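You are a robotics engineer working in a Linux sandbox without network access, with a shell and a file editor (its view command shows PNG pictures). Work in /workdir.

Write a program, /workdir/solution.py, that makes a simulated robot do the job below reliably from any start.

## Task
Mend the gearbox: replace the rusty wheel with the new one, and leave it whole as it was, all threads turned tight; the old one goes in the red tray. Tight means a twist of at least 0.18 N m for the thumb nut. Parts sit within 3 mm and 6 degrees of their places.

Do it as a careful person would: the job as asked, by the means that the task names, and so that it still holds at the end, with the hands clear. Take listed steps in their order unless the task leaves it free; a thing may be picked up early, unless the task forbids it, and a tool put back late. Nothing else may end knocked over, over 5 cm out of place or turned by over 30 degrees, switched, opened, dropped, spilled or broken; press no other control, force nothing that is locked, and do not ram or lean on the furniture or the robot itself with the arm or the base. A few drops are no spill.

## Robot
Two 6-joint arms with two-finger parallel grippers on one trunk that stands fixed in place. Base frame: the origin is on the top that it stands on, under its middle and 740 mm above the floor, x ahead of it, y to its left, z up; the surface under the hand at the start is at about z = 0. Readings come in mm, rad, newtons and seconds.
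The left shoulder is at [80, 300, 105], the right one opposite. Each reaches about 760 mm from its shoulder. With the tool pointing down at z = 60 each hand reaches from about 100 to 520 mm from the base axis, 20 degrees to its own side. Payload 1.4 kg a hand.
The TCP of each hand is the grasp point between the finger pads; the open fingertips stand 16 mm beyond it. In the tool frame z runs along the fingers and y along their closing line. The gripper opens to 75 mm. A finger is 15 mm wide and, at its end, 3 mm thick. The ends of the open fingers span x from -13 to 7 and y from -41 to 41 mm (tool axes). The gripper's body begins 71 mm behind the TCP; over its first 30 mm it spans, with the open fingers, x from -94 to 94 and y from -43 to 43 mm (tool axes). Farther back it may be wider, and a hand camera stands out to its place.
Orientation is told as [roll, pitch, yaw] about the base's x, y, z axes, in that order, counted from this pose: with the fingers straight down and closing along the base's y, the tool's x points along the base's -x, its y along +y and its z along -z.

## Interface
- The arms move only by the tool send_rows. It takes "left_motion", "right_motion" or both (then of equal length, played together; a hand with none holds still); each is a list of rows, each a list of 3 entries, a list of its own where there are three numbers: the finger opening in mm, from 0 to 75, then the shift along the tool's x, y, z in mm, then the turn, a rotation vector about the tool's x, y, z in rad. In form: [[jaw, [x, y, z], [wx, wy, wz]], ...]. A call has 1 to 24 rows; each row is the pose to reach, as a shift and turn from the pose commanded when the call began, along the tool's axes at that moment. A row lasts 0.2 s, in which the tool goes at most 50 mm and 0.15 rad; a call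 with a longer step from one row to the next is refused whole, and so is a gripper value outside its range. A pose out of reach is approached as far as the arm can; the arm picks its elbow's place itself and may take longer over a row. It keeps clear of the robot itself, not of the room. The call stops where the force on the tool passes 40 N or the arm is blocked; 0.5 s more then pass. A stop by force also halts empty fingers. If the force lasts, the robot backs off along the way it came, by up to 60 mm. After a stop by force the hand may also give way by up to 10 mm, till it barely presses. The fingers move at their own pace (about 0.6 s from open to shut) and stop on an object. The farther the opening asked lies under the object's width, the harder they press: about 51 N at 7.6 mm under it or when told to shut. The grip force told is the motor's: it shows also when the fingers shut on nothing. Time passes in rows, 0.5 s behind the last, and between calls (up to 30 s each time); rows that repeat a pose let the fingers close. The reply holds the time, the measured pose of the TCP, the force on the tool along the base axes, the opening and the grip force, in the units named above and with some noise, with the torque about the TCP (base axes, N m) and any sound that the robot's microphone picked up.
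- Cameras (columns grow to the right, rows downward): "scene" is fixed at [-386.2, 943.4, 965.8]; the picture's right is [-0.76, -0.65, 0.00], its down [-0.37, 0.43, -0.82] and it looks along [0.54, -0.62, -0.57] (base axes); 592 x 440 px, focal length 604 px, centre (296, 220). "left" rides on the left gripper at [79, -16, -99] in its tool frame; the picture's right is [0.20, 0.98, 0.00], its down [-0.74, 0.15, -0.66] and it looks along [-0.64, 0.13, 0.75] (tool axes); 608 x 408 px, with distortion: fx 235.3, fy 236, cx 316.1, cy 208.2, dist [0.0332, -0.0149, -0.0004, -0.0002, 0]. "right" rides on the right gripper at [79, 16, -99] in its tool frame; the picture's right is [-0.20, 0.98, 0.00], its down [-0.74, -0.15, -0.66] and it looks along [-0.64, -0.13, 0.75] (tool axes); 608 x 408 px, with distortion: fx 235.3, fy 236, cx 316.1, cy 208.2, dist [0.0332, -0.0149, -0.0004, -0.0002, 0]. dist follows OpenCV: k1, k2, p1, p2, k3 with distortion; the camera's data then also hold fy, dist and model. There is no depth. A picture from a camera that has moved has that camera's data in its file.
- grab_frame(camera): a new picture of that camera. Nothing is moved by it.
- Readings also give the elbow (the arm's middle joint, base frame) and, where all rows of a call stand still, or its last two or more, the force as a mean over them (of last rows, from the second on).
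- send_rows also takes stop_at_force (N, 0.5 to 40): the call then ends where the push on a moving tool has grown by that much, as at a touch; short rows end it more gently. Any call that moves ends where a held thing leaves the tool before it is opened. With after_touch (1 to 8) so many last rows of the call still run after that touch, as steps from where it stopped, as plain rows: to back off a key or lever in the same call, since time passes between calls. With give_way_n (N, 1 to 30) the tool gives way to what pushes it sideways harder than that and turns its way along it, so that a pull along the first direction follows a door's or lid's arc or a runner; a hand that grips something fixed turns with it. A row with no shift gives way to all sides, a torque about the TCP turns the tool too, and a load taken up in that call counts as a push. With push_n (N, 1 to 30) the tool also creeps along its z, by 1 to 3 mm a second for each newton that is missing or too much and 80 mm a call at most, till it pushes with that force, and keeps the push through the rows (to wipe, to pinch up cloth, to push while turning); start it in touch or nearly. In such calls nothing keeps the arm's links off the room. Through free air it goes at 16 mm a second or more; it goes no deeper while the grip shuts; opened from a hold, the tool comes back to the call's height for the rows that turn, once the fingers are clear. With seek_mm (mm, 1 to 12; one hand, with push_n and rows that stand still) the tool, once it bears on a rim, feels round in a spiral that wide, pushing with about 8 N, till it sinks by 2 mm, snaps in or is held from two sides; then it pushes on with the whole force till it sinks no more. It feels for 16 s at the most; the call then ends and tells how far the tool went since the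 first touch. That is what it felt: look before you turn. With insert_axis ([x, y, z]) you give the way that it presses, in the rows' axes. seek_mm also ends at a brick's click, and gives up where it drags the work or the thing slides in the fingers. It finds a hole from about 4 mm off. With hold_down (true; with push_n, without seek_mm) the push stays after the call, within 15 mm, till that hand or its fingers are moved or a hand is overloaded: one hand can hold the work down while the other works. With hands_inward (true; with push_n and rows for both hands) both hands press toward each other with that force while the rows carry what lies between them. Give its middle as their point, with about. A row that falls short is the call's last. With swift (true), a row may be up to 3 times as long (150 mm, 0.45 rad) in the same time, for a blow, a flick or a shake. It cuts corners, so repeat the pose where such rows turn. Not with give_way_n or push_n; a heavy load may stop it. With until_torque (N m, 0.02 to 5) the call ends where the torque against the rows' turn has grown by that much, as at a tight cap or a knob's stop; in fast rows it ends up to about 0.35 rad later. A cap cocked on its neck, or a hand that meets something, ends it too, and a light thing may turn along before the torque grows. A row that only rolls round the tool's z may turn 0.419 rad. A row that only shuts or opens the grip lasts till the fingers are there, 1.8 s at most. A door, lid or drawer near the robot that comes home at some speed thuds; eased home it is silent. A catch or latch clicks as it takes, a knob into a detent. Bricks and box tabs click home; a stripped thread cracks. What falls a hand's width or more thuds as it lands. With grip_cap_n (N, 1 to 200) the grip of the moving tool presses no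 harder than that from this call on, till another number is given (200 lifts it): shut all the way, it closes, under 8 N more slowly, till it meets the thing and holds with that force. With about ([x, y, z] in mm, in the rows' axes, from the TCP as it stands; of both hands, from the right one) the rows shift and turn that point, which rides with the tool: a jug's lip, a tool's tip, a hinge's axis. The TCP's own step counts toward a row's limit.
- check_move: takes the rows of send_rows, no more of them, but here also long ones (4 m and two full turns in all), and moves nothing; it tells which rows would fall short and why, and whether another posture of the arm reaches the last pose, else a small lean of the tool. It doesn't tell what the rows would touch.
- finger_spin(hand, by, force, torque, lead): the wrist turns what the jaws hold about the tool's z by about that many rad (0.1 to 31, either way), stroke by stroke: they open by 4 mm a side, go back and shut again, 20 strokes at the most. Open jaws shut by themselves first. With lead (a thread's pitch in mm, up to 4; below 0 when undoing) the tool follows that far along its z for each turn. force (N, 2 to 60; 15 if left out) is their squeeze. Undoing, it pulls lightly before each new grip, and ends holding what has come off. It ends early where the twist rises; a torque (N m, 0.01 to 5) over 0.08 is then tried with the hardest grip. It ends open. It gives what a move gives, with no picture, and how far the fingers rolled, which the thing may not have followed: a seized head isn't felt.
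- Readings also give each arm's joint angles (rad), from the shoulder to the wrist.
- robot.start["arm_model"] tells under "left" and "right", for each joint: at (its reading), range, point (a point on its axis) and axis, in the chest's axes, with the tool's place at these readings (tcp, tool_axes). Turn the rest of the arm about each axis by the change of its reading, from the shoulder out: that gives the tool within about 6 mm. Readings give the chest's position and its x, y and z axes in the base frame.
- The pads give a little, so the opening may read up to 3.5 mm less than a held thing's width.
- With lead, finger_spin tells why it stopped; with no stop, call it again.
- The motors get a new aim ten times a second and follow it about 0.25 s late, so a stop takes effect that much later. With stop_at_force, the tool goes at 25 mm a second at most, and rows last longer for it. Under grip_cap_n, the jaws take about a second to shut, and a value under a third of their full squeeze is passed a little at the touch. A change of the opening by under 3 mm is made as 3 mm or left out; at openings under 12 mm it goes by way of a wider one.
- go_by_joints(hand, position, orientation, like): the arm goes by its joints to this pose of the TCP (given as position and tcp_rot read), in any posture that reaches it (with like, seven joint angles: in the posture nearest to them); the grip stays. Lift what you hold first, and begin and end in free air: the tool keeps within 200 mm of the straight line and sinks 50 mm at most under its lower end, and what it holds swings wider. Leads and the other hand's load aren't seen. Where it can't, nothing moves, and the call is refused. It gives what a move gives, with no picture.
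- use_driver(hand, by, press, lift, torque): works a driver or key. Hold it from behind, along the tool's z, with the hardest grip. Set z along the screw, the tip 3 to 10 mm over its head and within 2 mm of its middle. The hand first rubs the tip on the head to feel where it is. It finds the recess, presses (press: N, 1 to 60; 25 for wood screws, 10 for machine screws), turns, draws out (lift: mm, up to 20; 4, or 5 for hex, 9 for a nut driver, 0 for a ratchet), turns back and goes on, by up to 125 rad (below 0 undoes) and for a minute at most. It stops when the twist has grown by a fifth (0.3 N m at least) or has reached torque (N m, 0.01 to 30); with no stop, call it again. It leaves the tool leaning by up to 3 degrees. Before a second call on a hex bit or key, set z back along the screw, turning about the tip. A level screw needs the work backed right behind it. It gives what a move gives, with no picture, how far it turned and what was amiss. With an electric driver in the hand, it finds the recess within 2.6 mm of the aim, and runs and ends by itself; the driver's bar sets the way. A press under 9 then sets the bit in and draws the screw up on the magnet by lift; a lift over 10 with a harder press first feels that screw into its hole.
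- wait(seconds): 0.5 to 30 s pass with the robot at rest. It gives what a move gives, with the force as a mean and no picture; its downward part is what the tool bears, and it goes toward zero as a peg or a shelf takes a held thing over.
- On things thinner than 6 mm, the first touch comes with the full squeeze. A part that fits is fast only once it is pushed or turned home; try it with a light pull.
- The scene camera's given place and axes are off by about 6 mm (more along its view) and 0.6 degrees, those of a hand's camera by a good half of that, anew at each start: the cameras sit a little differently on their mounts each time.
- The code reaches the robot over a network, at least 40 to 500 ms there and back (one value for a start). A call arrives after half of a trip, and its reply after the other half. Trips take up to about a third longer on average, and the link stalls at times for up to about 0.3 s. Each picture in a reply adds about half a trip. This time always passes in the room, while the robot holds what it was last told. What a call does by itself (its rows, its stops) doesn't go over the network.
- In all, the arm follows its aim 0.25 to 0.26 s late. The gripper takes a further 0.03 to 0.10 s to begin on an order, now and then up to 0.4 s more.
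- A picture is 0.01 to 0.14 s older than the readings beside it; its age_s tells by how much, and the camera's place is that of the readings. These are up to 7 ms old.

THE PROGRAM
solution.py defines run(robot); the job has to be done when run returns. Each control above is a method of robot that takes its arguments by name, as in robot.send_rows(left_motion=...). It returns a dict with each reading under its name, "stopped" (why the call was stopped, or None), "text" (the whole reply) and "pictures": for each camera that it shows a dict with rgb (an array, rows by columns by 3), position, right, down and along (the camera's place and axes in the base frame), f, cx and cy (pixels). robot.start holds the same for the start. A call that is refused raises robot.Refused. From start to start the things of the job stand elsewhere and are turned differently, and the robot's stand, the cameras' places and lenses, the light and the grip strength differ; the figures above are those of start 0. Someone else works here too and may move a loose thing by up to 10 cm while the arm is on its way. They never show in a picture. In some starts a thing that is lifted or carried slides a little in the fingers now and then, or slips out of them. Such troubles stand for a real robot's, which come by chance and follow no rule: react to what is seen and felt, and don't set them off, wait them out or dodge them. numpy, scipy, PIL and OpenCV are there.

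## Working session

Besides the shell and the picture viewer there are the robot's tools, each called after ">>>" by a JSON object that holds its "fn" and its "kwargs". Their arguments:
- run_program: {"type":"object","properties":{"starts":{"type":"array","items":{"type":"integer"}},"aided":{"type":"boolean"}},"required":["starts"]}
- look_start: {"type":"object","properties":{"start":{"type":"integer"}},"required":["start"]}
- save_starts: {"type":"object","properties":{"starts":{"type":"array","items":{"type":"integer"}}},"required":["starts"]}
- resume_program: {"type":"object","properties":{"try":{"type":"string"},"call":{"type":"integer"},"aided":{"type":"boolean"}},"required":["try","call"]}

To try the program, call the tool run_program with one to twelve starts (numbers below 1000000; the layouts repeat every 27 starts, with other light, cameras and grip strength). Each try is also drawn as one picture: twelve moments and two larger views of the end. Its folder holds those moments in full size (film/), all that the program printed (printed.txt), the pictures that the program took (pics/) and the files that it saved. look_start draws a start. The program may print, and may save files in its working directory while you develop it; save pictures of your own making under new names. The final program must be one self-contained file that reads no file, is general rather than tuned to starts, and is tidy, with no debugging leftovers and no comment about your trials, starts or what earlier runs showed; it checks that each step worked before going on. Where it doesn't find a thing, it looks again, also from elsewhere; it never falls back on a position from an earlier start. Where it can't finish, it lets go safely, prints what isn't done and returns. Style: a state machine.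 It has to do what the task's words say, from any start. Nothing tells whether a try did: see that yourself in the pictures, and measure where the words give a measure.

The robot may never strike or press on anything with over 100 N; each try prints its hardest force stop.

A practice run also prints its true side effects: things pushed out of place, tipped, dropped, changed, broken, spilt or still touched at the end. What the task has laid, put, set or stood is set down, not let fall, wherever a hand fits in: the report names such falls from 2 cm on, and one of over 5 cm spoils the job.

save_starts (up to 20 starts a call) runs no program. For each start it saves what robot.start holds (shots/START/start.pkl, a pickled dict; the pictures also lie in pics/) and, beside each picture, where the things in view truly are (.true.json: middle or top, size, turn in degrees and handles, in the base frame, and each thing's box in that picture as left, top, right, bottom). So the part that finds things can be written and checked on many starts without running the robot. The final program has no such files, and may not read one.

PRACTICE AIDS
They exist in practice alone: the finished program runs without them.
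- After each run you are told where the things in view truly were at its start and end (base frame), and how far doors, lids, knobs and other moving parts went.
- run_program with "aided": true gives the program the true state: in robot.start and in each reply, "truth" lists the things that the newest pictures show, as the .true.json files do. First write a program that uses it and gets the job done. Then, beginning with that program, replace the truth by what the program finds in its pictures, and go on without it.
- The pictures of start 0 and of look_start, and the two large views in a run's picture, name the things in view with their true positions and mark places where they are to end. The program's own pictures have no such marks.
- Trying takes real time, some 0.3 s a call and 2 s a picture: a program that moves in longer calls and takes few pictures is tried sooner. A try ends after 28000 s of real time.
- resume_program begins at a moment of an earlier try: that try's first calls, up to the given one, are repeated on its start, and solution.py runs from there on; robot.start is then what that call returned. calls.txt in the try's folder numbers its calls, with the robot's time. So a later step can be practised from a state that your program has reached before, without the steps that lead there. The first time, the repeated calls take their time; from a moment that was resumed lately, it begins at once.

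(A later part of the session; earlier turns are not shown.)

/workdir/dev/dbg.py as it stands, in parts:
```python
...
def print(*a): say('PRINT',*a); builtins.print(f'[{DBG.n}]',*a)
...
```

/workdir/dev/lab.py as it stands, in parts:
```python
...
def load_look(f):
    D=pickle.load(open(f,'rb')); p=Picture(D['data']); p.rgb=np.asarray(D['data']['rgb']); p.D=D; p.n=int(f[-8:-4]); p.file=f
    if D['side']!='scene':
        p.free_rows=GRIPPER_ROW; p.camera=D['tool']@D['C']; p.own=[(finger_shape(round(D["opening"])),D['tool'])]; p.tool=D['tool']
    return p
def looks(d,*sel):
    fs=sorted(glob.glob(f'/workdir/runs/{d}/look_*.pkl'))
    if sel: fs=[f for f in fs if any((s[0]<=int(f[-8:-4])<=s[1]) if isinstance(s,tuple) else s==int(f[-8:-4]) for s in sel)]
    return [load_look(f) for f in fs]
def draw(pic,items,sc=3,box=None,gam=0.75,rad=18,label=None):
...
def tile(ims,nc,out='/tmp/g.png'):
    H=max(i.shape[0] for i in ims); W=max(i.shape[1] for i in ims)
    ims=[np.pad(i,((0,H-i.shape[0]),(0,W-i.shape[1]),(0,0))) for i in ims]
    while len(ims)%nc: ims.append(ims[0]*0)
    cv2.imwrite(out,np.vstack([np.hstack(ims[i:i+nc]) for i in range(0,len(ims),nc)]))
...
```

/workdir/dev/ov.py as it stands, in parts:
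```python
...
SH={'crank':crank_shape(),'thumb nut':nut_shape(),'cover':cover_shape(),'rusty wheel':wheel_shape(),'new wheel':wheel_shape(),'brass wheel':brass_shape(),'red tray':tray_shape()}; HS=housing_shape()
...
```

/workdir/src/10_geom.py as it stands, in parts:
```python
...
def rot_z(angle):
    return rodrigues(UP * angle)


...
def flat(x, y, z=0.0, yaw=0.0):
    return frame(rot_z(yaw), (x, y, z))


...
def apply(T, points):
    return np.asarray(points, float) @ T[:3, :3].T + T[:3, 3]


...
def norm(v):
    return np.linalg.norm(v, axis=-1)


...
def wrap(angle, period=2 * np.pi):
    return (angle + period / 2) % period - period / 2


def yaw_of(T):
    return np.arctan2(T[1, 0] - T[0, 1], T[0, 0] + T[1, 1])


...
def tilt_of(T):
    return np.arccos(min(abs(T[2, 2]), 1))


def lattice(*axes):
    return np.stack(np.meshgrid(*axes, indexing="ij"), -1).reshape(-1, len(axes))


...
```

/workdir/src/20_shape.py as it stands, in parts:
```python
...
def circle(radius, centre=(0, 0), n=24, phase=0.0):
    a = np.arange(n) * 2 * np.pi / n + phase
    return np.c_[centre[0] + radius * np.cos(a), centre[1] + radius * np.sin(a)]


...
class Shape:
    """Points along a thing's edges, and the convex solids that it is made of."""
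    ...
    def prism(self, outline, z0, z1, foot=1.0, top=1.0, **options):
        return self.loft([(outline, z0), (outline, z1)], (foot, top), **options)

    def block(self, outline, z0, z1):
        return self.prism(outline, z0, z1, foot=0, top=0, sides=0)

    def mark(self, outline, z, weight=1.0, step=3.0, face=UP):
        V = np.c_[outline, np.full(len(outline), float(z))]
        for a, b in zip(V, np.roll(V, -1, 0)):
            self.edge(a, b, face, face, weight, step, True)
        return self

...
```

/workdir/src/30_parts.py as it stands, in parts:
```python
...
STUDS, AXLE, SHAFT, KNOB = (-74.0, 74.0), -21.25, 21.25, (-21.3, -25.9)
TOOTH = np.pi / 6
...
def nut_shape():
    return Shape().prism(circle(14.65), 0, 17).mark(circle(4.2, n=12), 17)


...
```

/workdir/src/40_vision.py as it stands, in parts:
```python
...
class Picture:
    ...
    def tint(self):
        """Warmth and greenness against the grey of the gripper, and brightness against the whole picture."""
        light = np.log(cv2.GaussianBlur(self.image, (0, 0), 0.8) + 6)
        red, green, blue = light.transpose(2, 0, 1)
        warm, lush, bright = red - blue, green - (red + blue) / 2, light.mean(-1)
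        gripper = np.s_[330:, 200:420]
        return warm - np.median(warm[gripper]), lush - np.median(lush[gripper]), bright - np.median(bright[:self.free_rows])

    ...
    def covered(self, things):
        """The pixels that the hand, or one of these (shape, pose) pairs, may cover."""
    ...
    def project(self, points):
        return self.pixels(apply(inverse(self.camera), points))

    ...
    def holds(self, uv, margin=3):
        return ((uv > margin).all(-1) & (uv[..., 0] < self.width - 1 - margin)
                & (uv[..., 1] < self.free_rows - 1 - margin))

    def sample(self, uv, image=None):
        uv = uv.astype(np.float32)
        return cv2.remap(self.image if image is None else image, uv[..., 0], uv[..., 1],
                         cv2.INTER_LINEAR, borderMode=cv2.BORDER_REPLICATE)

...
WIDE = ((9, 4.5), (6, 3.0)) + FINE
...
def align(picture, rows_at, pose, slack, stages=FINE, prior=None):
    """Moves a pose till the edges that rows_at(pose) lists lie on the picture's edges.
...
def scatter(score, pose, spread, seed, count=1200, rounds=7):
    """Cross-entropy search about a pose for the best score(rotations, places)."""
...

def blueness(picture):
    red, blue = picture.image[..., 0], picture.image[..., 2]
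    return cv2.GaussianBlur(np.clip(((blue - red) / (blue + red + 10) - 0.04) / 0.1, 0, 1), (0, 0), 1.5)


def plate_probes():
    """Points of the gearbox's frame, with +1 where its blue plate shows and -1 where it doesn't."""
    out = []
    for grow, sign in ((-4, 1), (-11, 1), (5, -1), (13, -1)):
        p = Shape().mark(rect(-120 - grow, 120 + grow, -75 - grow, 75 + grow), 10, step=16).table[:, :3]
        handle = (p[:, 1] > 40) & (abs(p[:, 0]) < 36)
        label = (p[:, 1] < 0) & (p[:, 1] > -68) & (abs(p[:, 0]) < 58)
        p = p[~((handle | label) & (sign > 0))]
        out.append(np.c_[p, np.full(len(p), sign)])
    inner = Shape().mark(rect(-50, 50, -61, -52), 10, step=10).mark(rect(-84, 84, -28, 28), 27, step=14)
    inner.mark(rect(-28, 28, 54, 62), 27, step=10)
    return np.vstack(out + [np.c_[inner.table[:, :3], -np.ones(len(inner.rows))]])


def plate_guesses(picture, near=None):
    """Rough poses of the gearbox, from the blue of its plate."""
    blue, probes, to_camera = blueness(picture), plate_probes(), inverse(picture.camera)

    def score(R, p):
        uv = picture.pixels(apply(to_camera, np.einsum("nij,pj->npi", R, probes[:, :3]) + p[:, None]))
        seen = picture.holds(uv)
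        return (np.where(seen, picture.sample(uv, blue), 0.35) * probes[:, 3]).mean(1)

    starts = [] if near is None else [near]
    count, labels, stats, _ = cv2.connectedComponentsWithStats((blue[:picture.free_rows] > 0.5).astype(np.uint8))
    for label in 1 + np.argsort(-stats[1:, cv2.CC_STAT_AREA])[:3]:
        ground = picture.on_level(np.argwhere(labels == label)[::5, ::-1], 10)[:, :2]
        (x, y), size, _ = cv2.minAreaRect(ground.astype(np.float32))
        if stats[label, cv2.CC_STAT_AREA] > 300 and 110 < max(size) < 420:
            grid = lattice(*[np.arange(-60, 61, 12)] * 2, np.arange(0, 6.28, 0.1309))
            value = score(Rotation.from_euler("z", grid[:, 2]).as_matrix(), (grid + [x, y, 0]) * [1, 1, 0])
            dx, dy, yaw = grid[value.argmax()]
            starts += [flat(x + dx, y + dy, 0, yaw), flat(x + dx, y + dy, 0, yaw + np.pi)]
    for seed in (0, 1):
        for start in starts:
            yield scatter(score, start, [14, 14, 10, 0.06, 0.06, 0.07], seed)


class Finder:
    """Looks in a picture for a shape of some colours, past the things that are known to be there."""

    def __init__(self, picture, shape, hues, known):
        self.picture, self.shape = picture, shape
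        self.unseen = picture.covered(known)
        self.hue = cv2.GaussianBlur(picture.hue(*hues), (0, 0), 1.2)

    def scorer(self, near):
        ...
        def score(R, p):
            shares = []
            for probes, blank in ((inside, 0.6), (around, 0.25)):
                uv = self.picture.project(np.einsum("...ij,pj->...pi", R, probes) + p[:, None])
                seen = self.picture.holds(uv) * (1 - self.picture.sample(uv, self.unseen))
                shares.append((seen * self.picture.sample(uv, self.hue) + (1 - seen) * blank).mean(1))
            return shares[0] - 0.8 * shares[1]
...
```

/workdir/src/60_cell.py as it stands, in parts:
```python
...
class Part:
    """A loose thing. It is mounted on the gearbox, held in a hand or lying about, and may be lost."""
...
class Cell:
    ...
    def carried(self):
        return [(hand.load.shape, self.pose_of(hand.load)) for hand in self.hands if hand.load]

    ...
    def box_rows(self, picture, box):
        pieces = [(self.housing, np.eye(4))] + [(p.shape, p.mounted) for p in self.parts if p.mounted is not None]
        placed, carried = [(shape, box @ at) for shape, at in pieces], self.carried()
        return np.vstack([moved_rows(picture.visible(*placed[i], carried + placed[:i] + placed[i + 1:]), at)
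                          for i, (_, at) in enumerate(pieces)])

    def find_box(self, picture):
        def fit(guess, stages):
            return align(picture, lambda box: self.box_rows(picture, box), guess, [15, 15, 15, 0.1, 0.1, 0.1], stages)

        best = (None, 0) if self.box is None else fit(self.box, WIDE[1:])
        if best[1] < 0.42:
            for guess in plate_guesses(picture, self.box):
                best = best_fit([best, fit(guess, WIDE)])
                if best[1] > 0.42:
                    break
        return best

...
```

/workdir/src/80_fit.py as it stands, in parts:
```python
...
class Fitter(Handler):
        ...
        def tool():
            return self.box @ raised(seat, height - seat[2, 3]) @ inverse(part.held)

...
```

View /tmp/g.png

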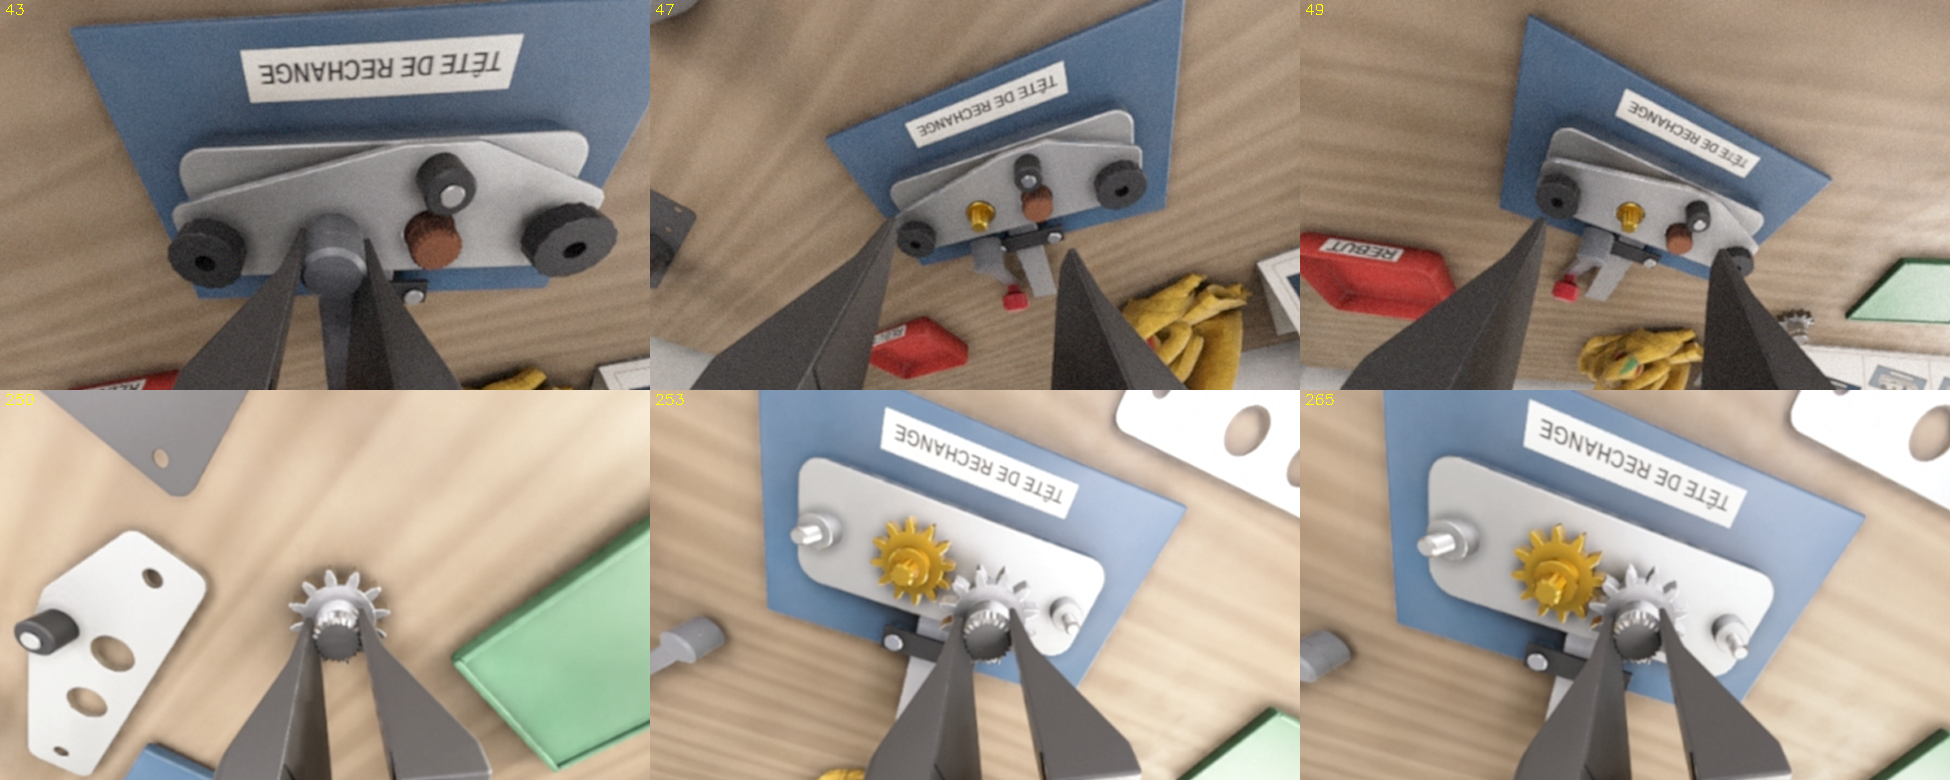

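```bash
cd /workdir && python3 - <<'EOF'
import re
p='src/30_parts.py'; s=open(p).read()
s=s.replace("""    return Shape().prism(circle(14.65), 0, 17).mark(circle(4.2, n=12), 17)""","""    return Shape().block(circle(8, n=12), 0, 5.6).prism(circle(14.6), 5.6, 17).mark(circle(4.2, n=12), 17)""")
open(p,'w').write(s)
p='src/40_vision.py'; s=open(p).read()
a=s.index("def blueness"); b=s.index("def plate_probes")
s=s[:a]+s[b:]
a=s.index("def plate_guesses"); b=s.index("class Finder")
s=s[:a]+'''def plate_guesses(picture, carried):
    """Rough poses of the gearbox, from the blue of its plate."""
    blue = np.where(picture.covered(carried), 0.35, np.clip((-0.12 - picture.tint[0]) / 0.2, 0, 1))
    blue, probes = cv2.GaussianBlur(blue.astype(np.float32), (0, 0), 1.5), plate_probes()

    def score(R, p):
        uv = picture.project(np.einsum("...ij,pj->...pi", R, probes[:, :3]) + p[:, None])
        return (np.where(picture.holds(uv), picture.sample(uv, blue), 0.35) * probes[:, 3]).mean(1)

    spots, yaws = lattice(np.arange(120, 460, 16), np.arange(-320, 280, 16), [0]), np.arange(36) * np.pi / 18
    scores = np.array([score(rot_z(yaw), spots) for yaw in yaws])
    for _ in range(5):
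        k, spot = np.unravel_index(scores.argmax(), scores.shape)
        scores[np.ix_(abs(wrap(yaws - yaws[k])) < 0.4, norm(spots - spots[spot]) < 40)] = -1
        for seed in (0, 1):
            yield scatter(score, flat(*spots[spot], yaws[k]), [14, 14, 10, 0.06, 0.06, 0.07], seed)


'''+s[b:]
open(p,'w').write(s)
p='src/60_cell.py'; s=open(p).read()
s=s.replace("plate_guesses(picture, self.box)","plate_guesses(picture, self.carried())")
open(p,'w').write(s)
EOF
cat > dev/tbox.py <<'EOF'
exec(open('/workdir/dev/ov.py').read().split("if __name__")[0])
import time
class C(Cell):
    def __init__(s):
        s.housing=HS; s.box=None; s.hands=[]
        s.parts=[Part('',SH[n],(),1,T) for n,T in (('crank',flat(SHAFT,0,49)),('thumb nut',flat(-74,0,46.2)),('thumb nut',flat(74,0,46.2)),('cover',flat(0,0,42)),('rusty wheel',flat(AXLE,0,28)),('brass wheel',flat(SHAFT,0,28,TOOTH/2)))]
c=C()
for d in sorted(glob.glob('/workdir/runs/01[78]*'))[int(sys.argv[1])::2]:
    out=[]
    for f in sorted(glob.glob(d+'/look_*.pkl'))[:14]:
        p=load_look(f)
        if 'locate_box' not in p.D['where']: continue
        if len(out)>=5: break
        t=time.time(); T,sh=c.find_box(p)
        out.append(f"{p.n}{p.D['side'][0]} {sh:.2f} {T[0,3]:.0f},{T[1,3]:.0f},{np.degrees(yaw_of(T)):.0f} {time.time()-t:.0f}s")
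    print(d[-11:],' | '.join(out),flush=True)
EOF
export OMP_NUM_THREADS=1; (python3 dev/tbox.py 0 > /tmp/a0 & python3 dev/tbox.py 1 > /tmp/a1; wait); cat /tmp/a0 /tmp/a1
```

```text
017_start11 3r 0.65 280,-206,-80 2s | 5r 0.66 306,-177,-80 2s | 14l 0.61 291,-149,-78 2s | 16l 0.58 308,-168,-76 2s
017_start15 3r 0.53 207,33,-82 3s | 5r 0.55 207,36,-82 2s | 14l 0.56 200,19,-84 2s | 16l 0.57 208,33,-83 3s
017_start19 3r 0.54 223,-42,-86 4s | 5r 0.55 221,-51,-87 2s | 14l 0.60 226,-41,-87 2s | 16l 0.61 229,-55,-88 1s
/017_start4 3r 0.61 253,62,-114 1s | 5r 0.61 251,61,-114 2s | 14l 0.54 250,71,-110 2s | 16l 0.54 253,58,-111 2s
018_start27 3r 0.55 216,-38,-95 2s | 5r 0.57 218,-34,-95 2s | 14l 0.59 211,-41,-92 2s | 16l 0.59 214,-33,-91 2s
018_start31 3r 0.66 253,62,-114 2s | 5r 0.64 250,60,-114 2s | 14l 0.51 250,71,-110 2s | 16l 0.51 254,59,-111 2s
018_start36 3r 0.66 149,-24,-85 2s | 5r 0.65 152,-28,-85 5s | 7r 0.65 150,-25,-85 2s | 9r 0.13 376,-15,176 7s | 11r 0.14 266,-24,90 7s
018_start40 3r 0.63 262,-134,-105 2s | 5r 0.67 261,-155,-105 2s | 14l 0.56 277,-123,-102 2s | 16l 0.55 265,-162,-106 2s
018_start45 3r 0.67 206,53,-52 3s | 5r 0.71 209,49,-53 3s | 7r 0.68 204,55,-52 2s | 9r 0.68 208,52,-53 1s | 11r 0.70 210,45,-53 1s
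018_start48 3r 0.12 395,-205,-43 6s | 5r 0.11 327,-111,-14 6s | 7r 0.56 230,83,-91 2s | 9r 0.19 337,33,87 6s | 18l 0.63 244,37,-92 2s
017_start13 3r 0.60 262,-133,-105 2s | 5r 0.63 261,-155,-105 2s | 14l 0.50 277,-124,-102 5s | 16l 0.51 266,-162,-106 2s
017_start18 3r 0.58 205,53,-52 3s | 5r 0.60 196,45,-53 2s | 14l 0.58 205,37,-53 2s | 16l 0.60 203,43,-53 2s
017_start23 3r 0.63 184,-99,-87 2s | 5r 0.62 177,-107,-87 2s | 14l 0.65 191,-103,-85 2s | 16l 0.66 183,-111,-86 2s
/017_start9 3r 0.63 150,-24,-85 2s | 5r 0.59 151,-31,-85 2s | 14l 0.59 161,-25,-88 2s | 16l 0.60 158,-35,-88 2s
018_start28 3r 0.57 190,15,-96 2s | 5r 0.56 211,20,-97 2s | 14l 0.59 199,8,-97 2s | 16l 0.61 200,22,-97 2s
018_start32 3r 0.68 252,12,-136 2s | 5r 0.68 255,4,-136 2s | 14l 0.55 255,1,-143 3s | 16l 0.54 267,-5,-140 3s
018_start38 3r 0.59 280,-206,-79 2s | 5r 0.61 306,-177,-80 2s | 14l 0.62 291,-149,-78 2s | 16l 0.59 308,-168,-76 2s
018_start41 3r 0.56 288,34,-88 2s | 5r 0.55 283,17,-89 2s | 14l 0.61 290,31,-91 2s | 16l 0.62 298,9,-92 2s
018_start46 3r 0.56 222,-43,-86 3s | 5r 0.58 222,-50,-87 2s | 14l 0.63 226,-40,-87 2s | 16l 0.63 229,-55,-88 2s
018_start50 3r 0.62 184,-99,-88 2s | 5r 0.63 189,-99,-88 2s | 7r 0.60 178,-96,-87 4s | 9r 0.14 343,-5,-12 7s | 11r 0.62 195,-101,-88 2s
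```

```bash
cd /workdir && cat > /tmp/t2.py <<'EOF'
exec(open('/workdir/dev/ov.py').read().split("if __name__")[0])
ims=[]
for p in looks('018_start48',3,5,9)+looks('018_start36',9,11)+looks('018_start50',9):
    ims.append(draw(p,[],1,np.array([0,0,608,300]),gam=0.8))
    if p.n<6 : print(np.percentile(p.tint[0][:290],[1,5,10,50]))
tile(ims,3)
EOF
python3 /tmp/t2.py
```

```text
[-0.47 -0.09  0.    0.25]
[-0.44 -0.28 -0.12  0.27]
```

View /tmp/g.png

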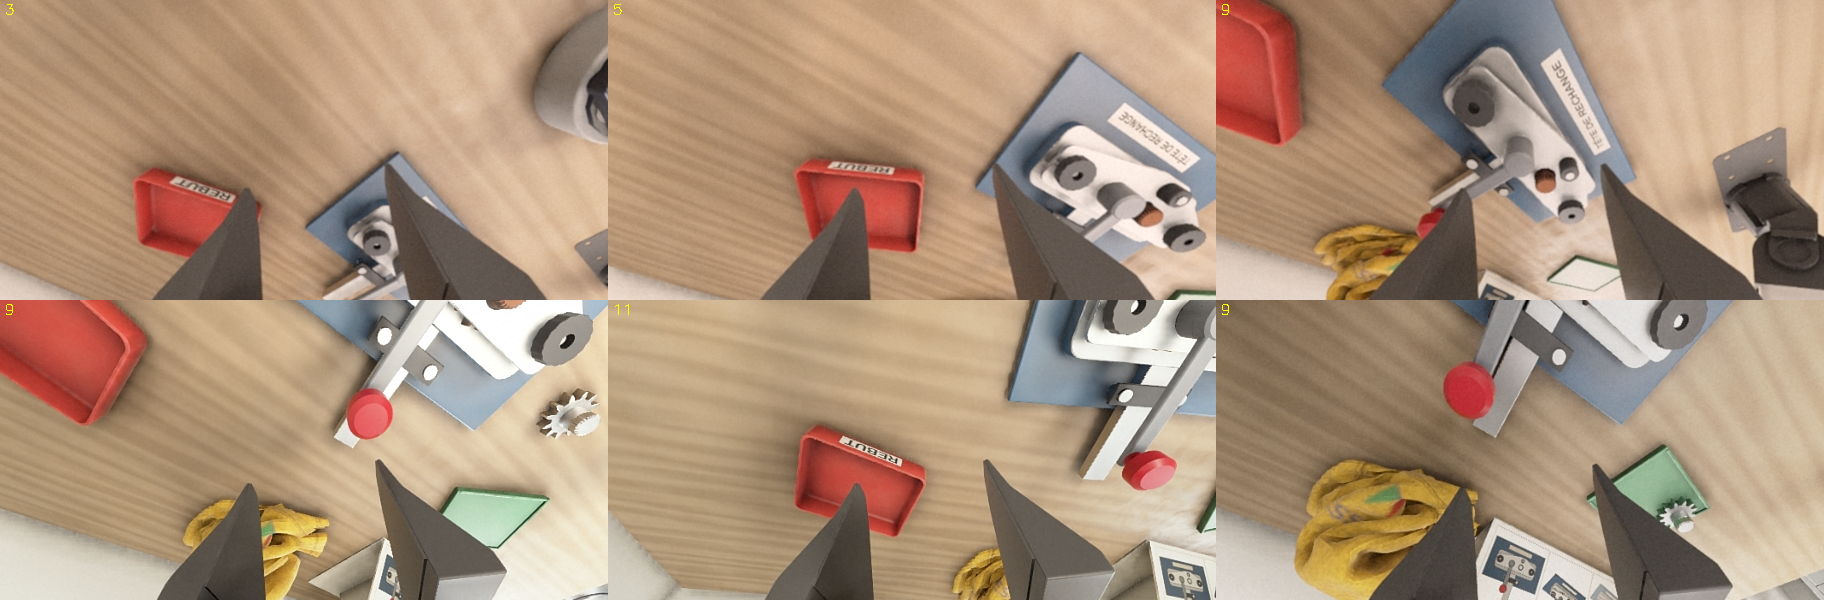

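```bash
cd /workdir && cat > /tmp/t2.py <<'EOF'
exec(open('/workdir/dev/tbox.py').read().split("for d in sorted")[0])
ims=[]
for p in looks('018_start48',5,9):
    print(p.tool[:3,3],tilt_of(p.tool),p.D['extra']['box'])
    b=np.clip((-0.12 - p.tint[0]) / 0.2, 0, 1)
    ims.append(np.dstack([(b[:300]*255).astype(np.uint8)]*3))
    for i,g in enumerate(plate_guesses(p,[])):
        T,sh=align(p, lambda box: c.box_rows(p, box), g, [15, 15, 15, 0.1, 0.1, 0.1], WIDE)
        print(g[:3,3],np.degrees(yaw_of(g)),np.degrees(tilt_of(g)),sh)
        if i in(0,2): ims.append(draw(p,[(p.project(apply(g,c.box_rows(p,g)[:,:3])),(0,255,0))],1,np.array([0,0,608,300]),rad=8))
tile(ims,3)
EOF
python3 /tmp/t2.py; head -20 runs/018_start48/log.txt | cut -c1-200
```

```text
[ 258.83 -147.99  154.63] 0.00291753819844166 None
[ 331.56 -106.9     3.43] -12.75833030998469 2.126748023125816 0.10921886543204683
[ 331.58 -106.91    3.53] -12.739197148409714 2.1003834204837935 0.10513387298396754
[ 436.5  -275.79   -3.03] -68.75047341947617 1.2971280559717921 0.10385736431456359
[ 436.63 -275.78   -3.11] -68.73950330944169 1.277666454608792 0.10368332760830717
[ 310.96 -116.54    0.6 ] 99.68726952558957 0.6097612540722958 0.09954500219335309
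[ 310.98 -116.48    0.55] 99.68150550392252 0.567159309524014 0.09827319198163513
[ 311.   -116.55    0.6 ] -80.29022984065439 0.6107410316348159 0.10252174321809242
[ 310.89 -116.54    0.53] -80.30740321621595 0.6780004691071796 0.10484717813531597
[ 439.98 -319.99    0.05] 159.9908973313376 0.004036705724482825 0.07790762847634075
[ 440.05 -320.01    0.01] 160.00603701703503 0.0029315102347805813 0.07430224281435402
[192.39  -5.03 147.54] 0.13661193914347766 [[ -0.02   1.     0.   216.19]
 [ -1.    -0.02   0.    35.8 ]
 [  0.     0.     1.     0.  ]
 [  0.     0.     0.     1.  ]]
[341.03  34.27  -3.88] 87.07123472484281 1.7904025080265253 0.19091318821895092
[340.95  33.91  -3.67] 87.17924588278657 1.7720619953337589 0.19142680684289518
[395.16 -48.45  -9.53] 5.963275931335128 1.8142764387181636 0.08673316475677448
[395.29 -48.41  -9.72] 5.977468868843213 1.8159156417282858 0.08589419643029071
[395.18 -48.34  -9.77] -173.989651739962 1.7490521313130858 0.09533888624609418
[395.14 -48.4   -9.57] -174.01491825043365 1.772700592789474 0.09332748359792288
[380.29 -41.6   -6.11] -17.286761385424278 2.067515886182371 0.1102892919725118
[380.15 -41.54  -6.37] -17.251091069848485 2.2789003232350953 0.10419256813580803
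[380.21 -41.85  -6.3 ] 162.59731804374113 2.145075188495827 0.1001894547465351
[380.39 -41.68  -6.29] 162.6753638557181 2.1577923622960458 0.09748062556742741
[0 0s] > survey
[1 0s]  < find_camera = True 
[2 4s]  < travel right <179.3,-133.3,155.0 y54.4 t0.0> 75.00 = None r p=[ 180.4 -132.8  154. ] hd=0.94 tilt=0.00 lead=[-1.  -0.6  1. ] F=[0.3, 0.6, 1.0] Mz=0.01 jaw=75.0
[3 4s]  < find_box . = (<195.6,56.4,8.8 y161.8 t4.5>, 0.14) 
[4 9s]  < travel right <259.1,-148.8,155.0 y37.2 t0.0> 75.00 = None r p=[ 258.8 -148.   154.6] hd=0.66 tilt=0.00 lead=[ 0.3 -0.8  0.4] F=[-1.2, -0.6, -0.3] Mz=0.03 jaw=75.0
[5 9s]  < find_box . = (None, 0) 
[6 12s]  < travel right <191.6,-41.6,155.0 y63.0 t0.0> 75.00 = None r p=[192.7 -42.7 155.5] hd=1.09 tilt=0.01 lead=[-1.   1.  -0.5] F=[-1.4, -1.3, -1.8] Mz=0.02 jaw=75.0
[7 12s]  < find_box . = (<230.1,82.9,19.1 y-91.3 t8.1>, 0.56) 
[8 15s]  < travel right <191.2,-2.5,150.0 y65.1 t8.6> 75.00 = None r p=[192.4  -5.  147.5] hd=1.14 tilt=0.14 lead=[-1.2  2.4  2.8] F=[-0.4, -0.5, -0.5] Mz=0.02 jaw=75.0
[9 15s]  < find_box . = (<222.5,37.7,1.6 y-91.6 t0.9>, 0.55) 
[10 19s]  < travel right <210.1,-160.4,155.0 y43.0 t0.0> 75.00 = None r p=[ 210.3 -158.7  154.6] hd=0.75 tilt=0.01 lead=[-0.1 -1.6  0.3] F=[0.4, 2.1, -0.2] Mz=0.02 jaw=75.0
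[11 19s]  < spot red tray . = True <360.0,-201.9,-1.0 y109.4 t1.4> merit 0.87
[11 19s]  < spot new wheel . = False None merit 0.43
[12 23s]  < travel right <314.9,-248.4,155.0 y11.5 t0.0> 75.00 = None r p=[ 314.9 -247.7  154.3] hd=0.21 tilt=0.01 lead=[-0.  -0.8  0.4] F=[-1.6, -0.3, -1.0] Mz=0.02 jaw=75.0
[13 23s]  < spot new wheel . = False None merit 0.28
[14 27s]  < travel right <252.7,-370.4,155.0 y-20.1 t0.0> 75.00 = None r p=[ 254.2 -370.8  155.2] hd=-0.34 tilt=0.01 lead=[-1.6  0.2 -0.1] F=[1.4, 0.3, 0.5] Mz=0.06 jaw=75.0
[15 27s]  < spot new wheel . = False None merit 0.32
[16 27s]  < find_camera = True 
[17 32s]  < travel left <194.9,73.4,150.0 y-59.0 t8.6> 75.00 = None l p=[194.8  75.1 149.7] hd=-1.03 tilt=0.15 lead=[ 0.1 -1.7  0.3] F=[-0.1, 1.1, -1.8] Mz=0.02 jaw=75.0
[18 32s]  < find_box . = (<244.4,37.1,1.3 y-92.1 t0.9>, 0.63) 
```

View /tmp/g.png

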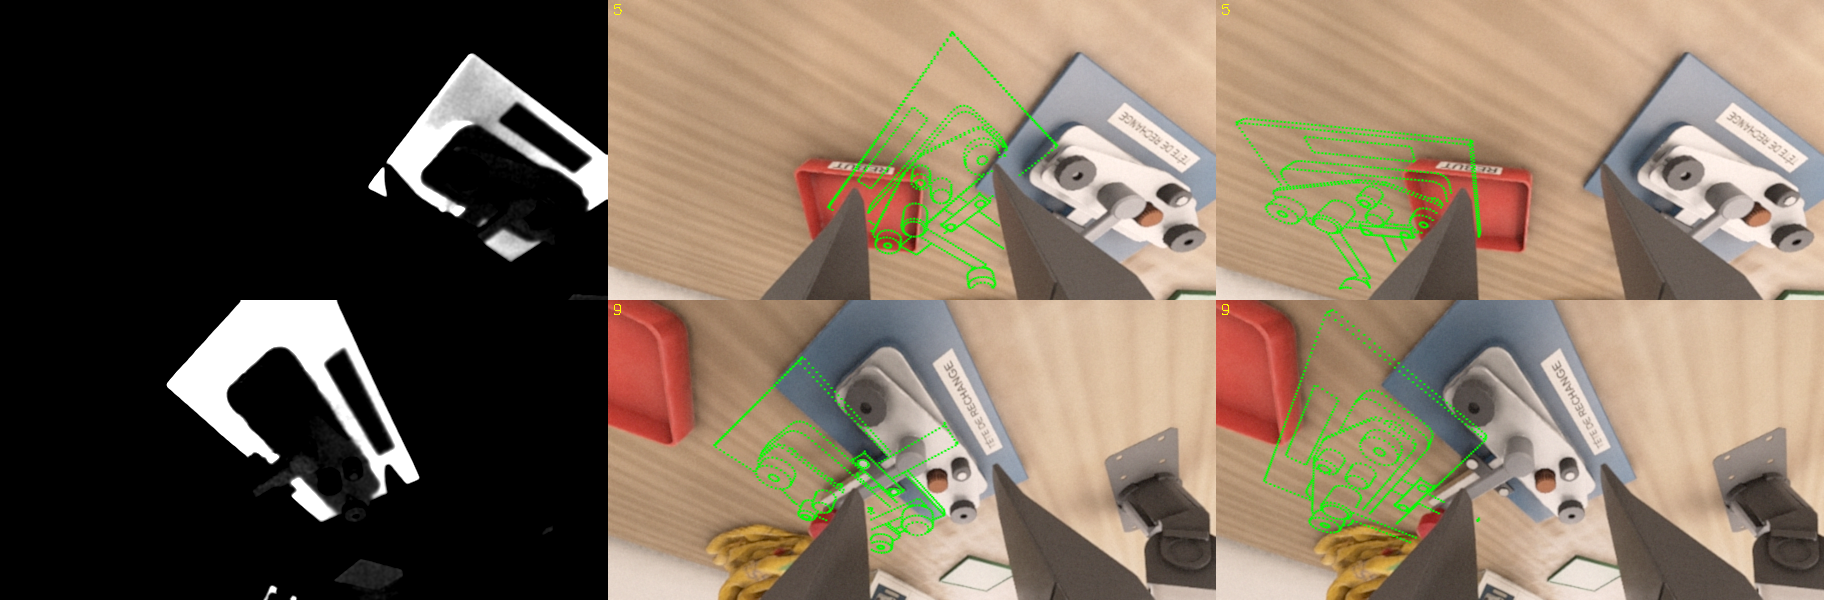

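```bash
cd /workdir && cat > /tmp/t2.py <<'EOF'
exec(open('/workdir/dev/tbox.py').read().split("for d in sorted")[0])
p=picture=looks('018_start48',9)[0]
cov=picture.covered([])
blue = np.where(cov, 0.35, np.clip((-0.12 - picture.tint[0]) / 0.2, 0, 1))
blue, probes = cv2.GaussianBlur(blue.astype(np.float32), (0, 0), 1.5), plate_probes()
def score(R, p):
    uv = picture.project(np.einsum("...ij,pj->...pi", R, probes[:, :3]) + p[:, None])
    return (np.where(picture.holds(uv), picture.sample(uv, blue), 0.35) * probes[:, 3]).mean(1)
print(Counter(probes[:,3]))
for T in (flat(222.5,37.7,0,-1.6),flat(230,45,0,-1.55),flat(341,34,0,1.52)): print(score(T[:3,:3],T[None,:3,3]))
cv2.imwrite('/tmp/g.png',(blue*255).astype(np.uint8))
EOF
python3 /tmp/t2.py
```

```text
Counter({np.float64(-1.0): 176, np.float64(1.0): 75})
[0.18]
[0.01]
[0.04]
```

```bash
cd /workdir && python3 - <<'EOF'
p='src/40_vision.py'; s=open(p).read()
a=s.index("def plate_probes"); b=s.index("def plate_guesses")
s=s[:a]+'''def plate_probes():
    """Points of the gearbox's frame, and weights: above zero where its blue plate shows, below zero round that."""
    x, y = (lattice(np.arange(-11, 12), np.arange(-8, 9)) * 12.0 @ rot_z(0.03)[:2, :2]).T
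    block, label = (abs(x) < 90) & (abs(y) < 34), (abs(x) < 55) & (abs(y + 56) < 9)
    blue = (abs(x) < 120) & (abs(y) < 75) & ~block & ~label & ~((abs(x) < 34) & (y > 0))
    return np.c_[x, y, np.where(block, 27, 10)], np.where(blue, 1 / blue.sum(), -1 / (~blue).sum())


'''+s[b:]
s=s.replace("""    blue, probes = cv2.GaussianBlur(blue.astype(np.float32), (0, 0), 1.5), plate_probes()
""","""    blue, (probes, weights) = cv2.GaussianBlur(blue.astype(np.float32), (0, 0), 2.5), plate_probes()
""")
s=s.replace("""R, probes[:, :3]) + p[:, None])
        return (np.where(picture.holds(uv), picture.sample(uv, blue), 0.35) * probes[:, 3]).mean(1)""","""R, probes) + p[:, None])
        return np.where(picture.holds(uv), picture.sample(uv, blue), 0.35) @ weights""")
s=s.replace("np.arange(120, 460, 16), np.arange(-320, 280, 16)","np.arange(120, 460, 20), np.arange(-320, 280, 20)")
s=s.replace("""    for _ in range(5):
        k, spot""","""    for seed in range(6):
        k, spot""")
s=s.replace("""        for seed in (0, 1):
            yield scatter(score, flat(*spots[spot], yaws[k]), [14, 14, 10, 0.06, 0.06, 0.07], seed)""","""        yield scatter(score, flat(*spots[spot], yaws[k]), [16, 16, 12, 0.07, 0.07, 0.1], seed, 900, 9)""")
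s=s.replace("< 0.4, norm(spots - spots[spot]) < 40)]","< 0.3, norm(spots - spots[spot]) < 30)]")
open(p,'w').write(s)
EOF
export OMP_NUM_THREADS=1; (python3 dev/tbox.py 0 > /tmp/a0 & python3 dev/tbox.py 1 > /tmp/a1; wait); cat /tmp/a0 /tmp/a1 | sed -E 's/ -?[0-9]+,-?[0-9]+,-?[0-9]+//g'
```

```text
017_start11 3r 0.65 2s | 5r 0.66 2s | 14l 0.61 2s | 16l 0.58 2s
017_start15 3r 0.53 2s | 5r 0.55 2s | 14l 0.56 2s | 16l 0.57 2s
017_start19 3r 0.54 2s | 5r 0.55 2s | 14l 0.60 2s | 16l 0.61 2s
/017_start4 3r 0.61 2s | 5r 0.61 2s | 14l 0.54 2s | 16l 0.54 2s
018_start27 3r 0.55 2s | 5r 0.57 2s | 14l 0.58 2s | 16l 0.59 2s
018_start31 3r 0.66 2s | 5r 0.64 3s | 14l 0.51 2s | 16l 0.51 2s
018_start36 3r 0.66 2s | 5r 0.37 5s | 7r 0.65 2s | 9r 0.18 5s | 11r 0.60 4s
018_start40 3r 0.63 2s | 5r 0.67 2s | 14l 0.56 2s | 16l 0.55 2s
018_start45 3r 0.67 2s | 5r 0.71 2s | 7r 0.68 2s | 9r 0.68 2s | 11r 0.59 2s
018_start48 3r 0.58 3s | 5r 0.62 2s | 7r 0.56 2s | 9r 0.55 2s | 18l 0.63 2s
017_start13 3r 0.60 2s | 5r 0.63 2s | 14l 0.50 2s | 16l 0.51 2s
017_start18 3r 0.58 2s | 5r 0.60 2s | 14l 0.58 2s | 16l 0.60 2s
017_start23 3r 0.63 2s | 5r 0.62 2s | 14l 0.64 2s | 16l 0.66 2s
/017_start9 3r 0.63 2s | 5r 0.59 2s | 14l 0.59 2s | 16l 0.60 2s
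018_start28 3r 0.57 2s | 5r 0.56 2s | 14l 0.59 2s | 16l 0.61 2s
018_start32 3r 0.68 2s | 5r 0.68 2s | 14l 0.55 2s | 16l 0.54 2s
018_start38 3r 0.59 2s | 5r 0.61 2s | 14l 0.62 2s | 16l 0.59 2s
018_start41 3r 0.56 2s | 5r 0.55 2s | 14l 0.61 2s | 16l 0.62 2s
018_start46 3r 0.56 2s | 5r 0.57 2s | 14l 0.63 2s | 16l 0.63 2s
018_start50 3r 0.62 2s | 5r 0.63 2s | 7r 0.30 5s | 9r 0.22 5s | 11r 0.62 2s
```

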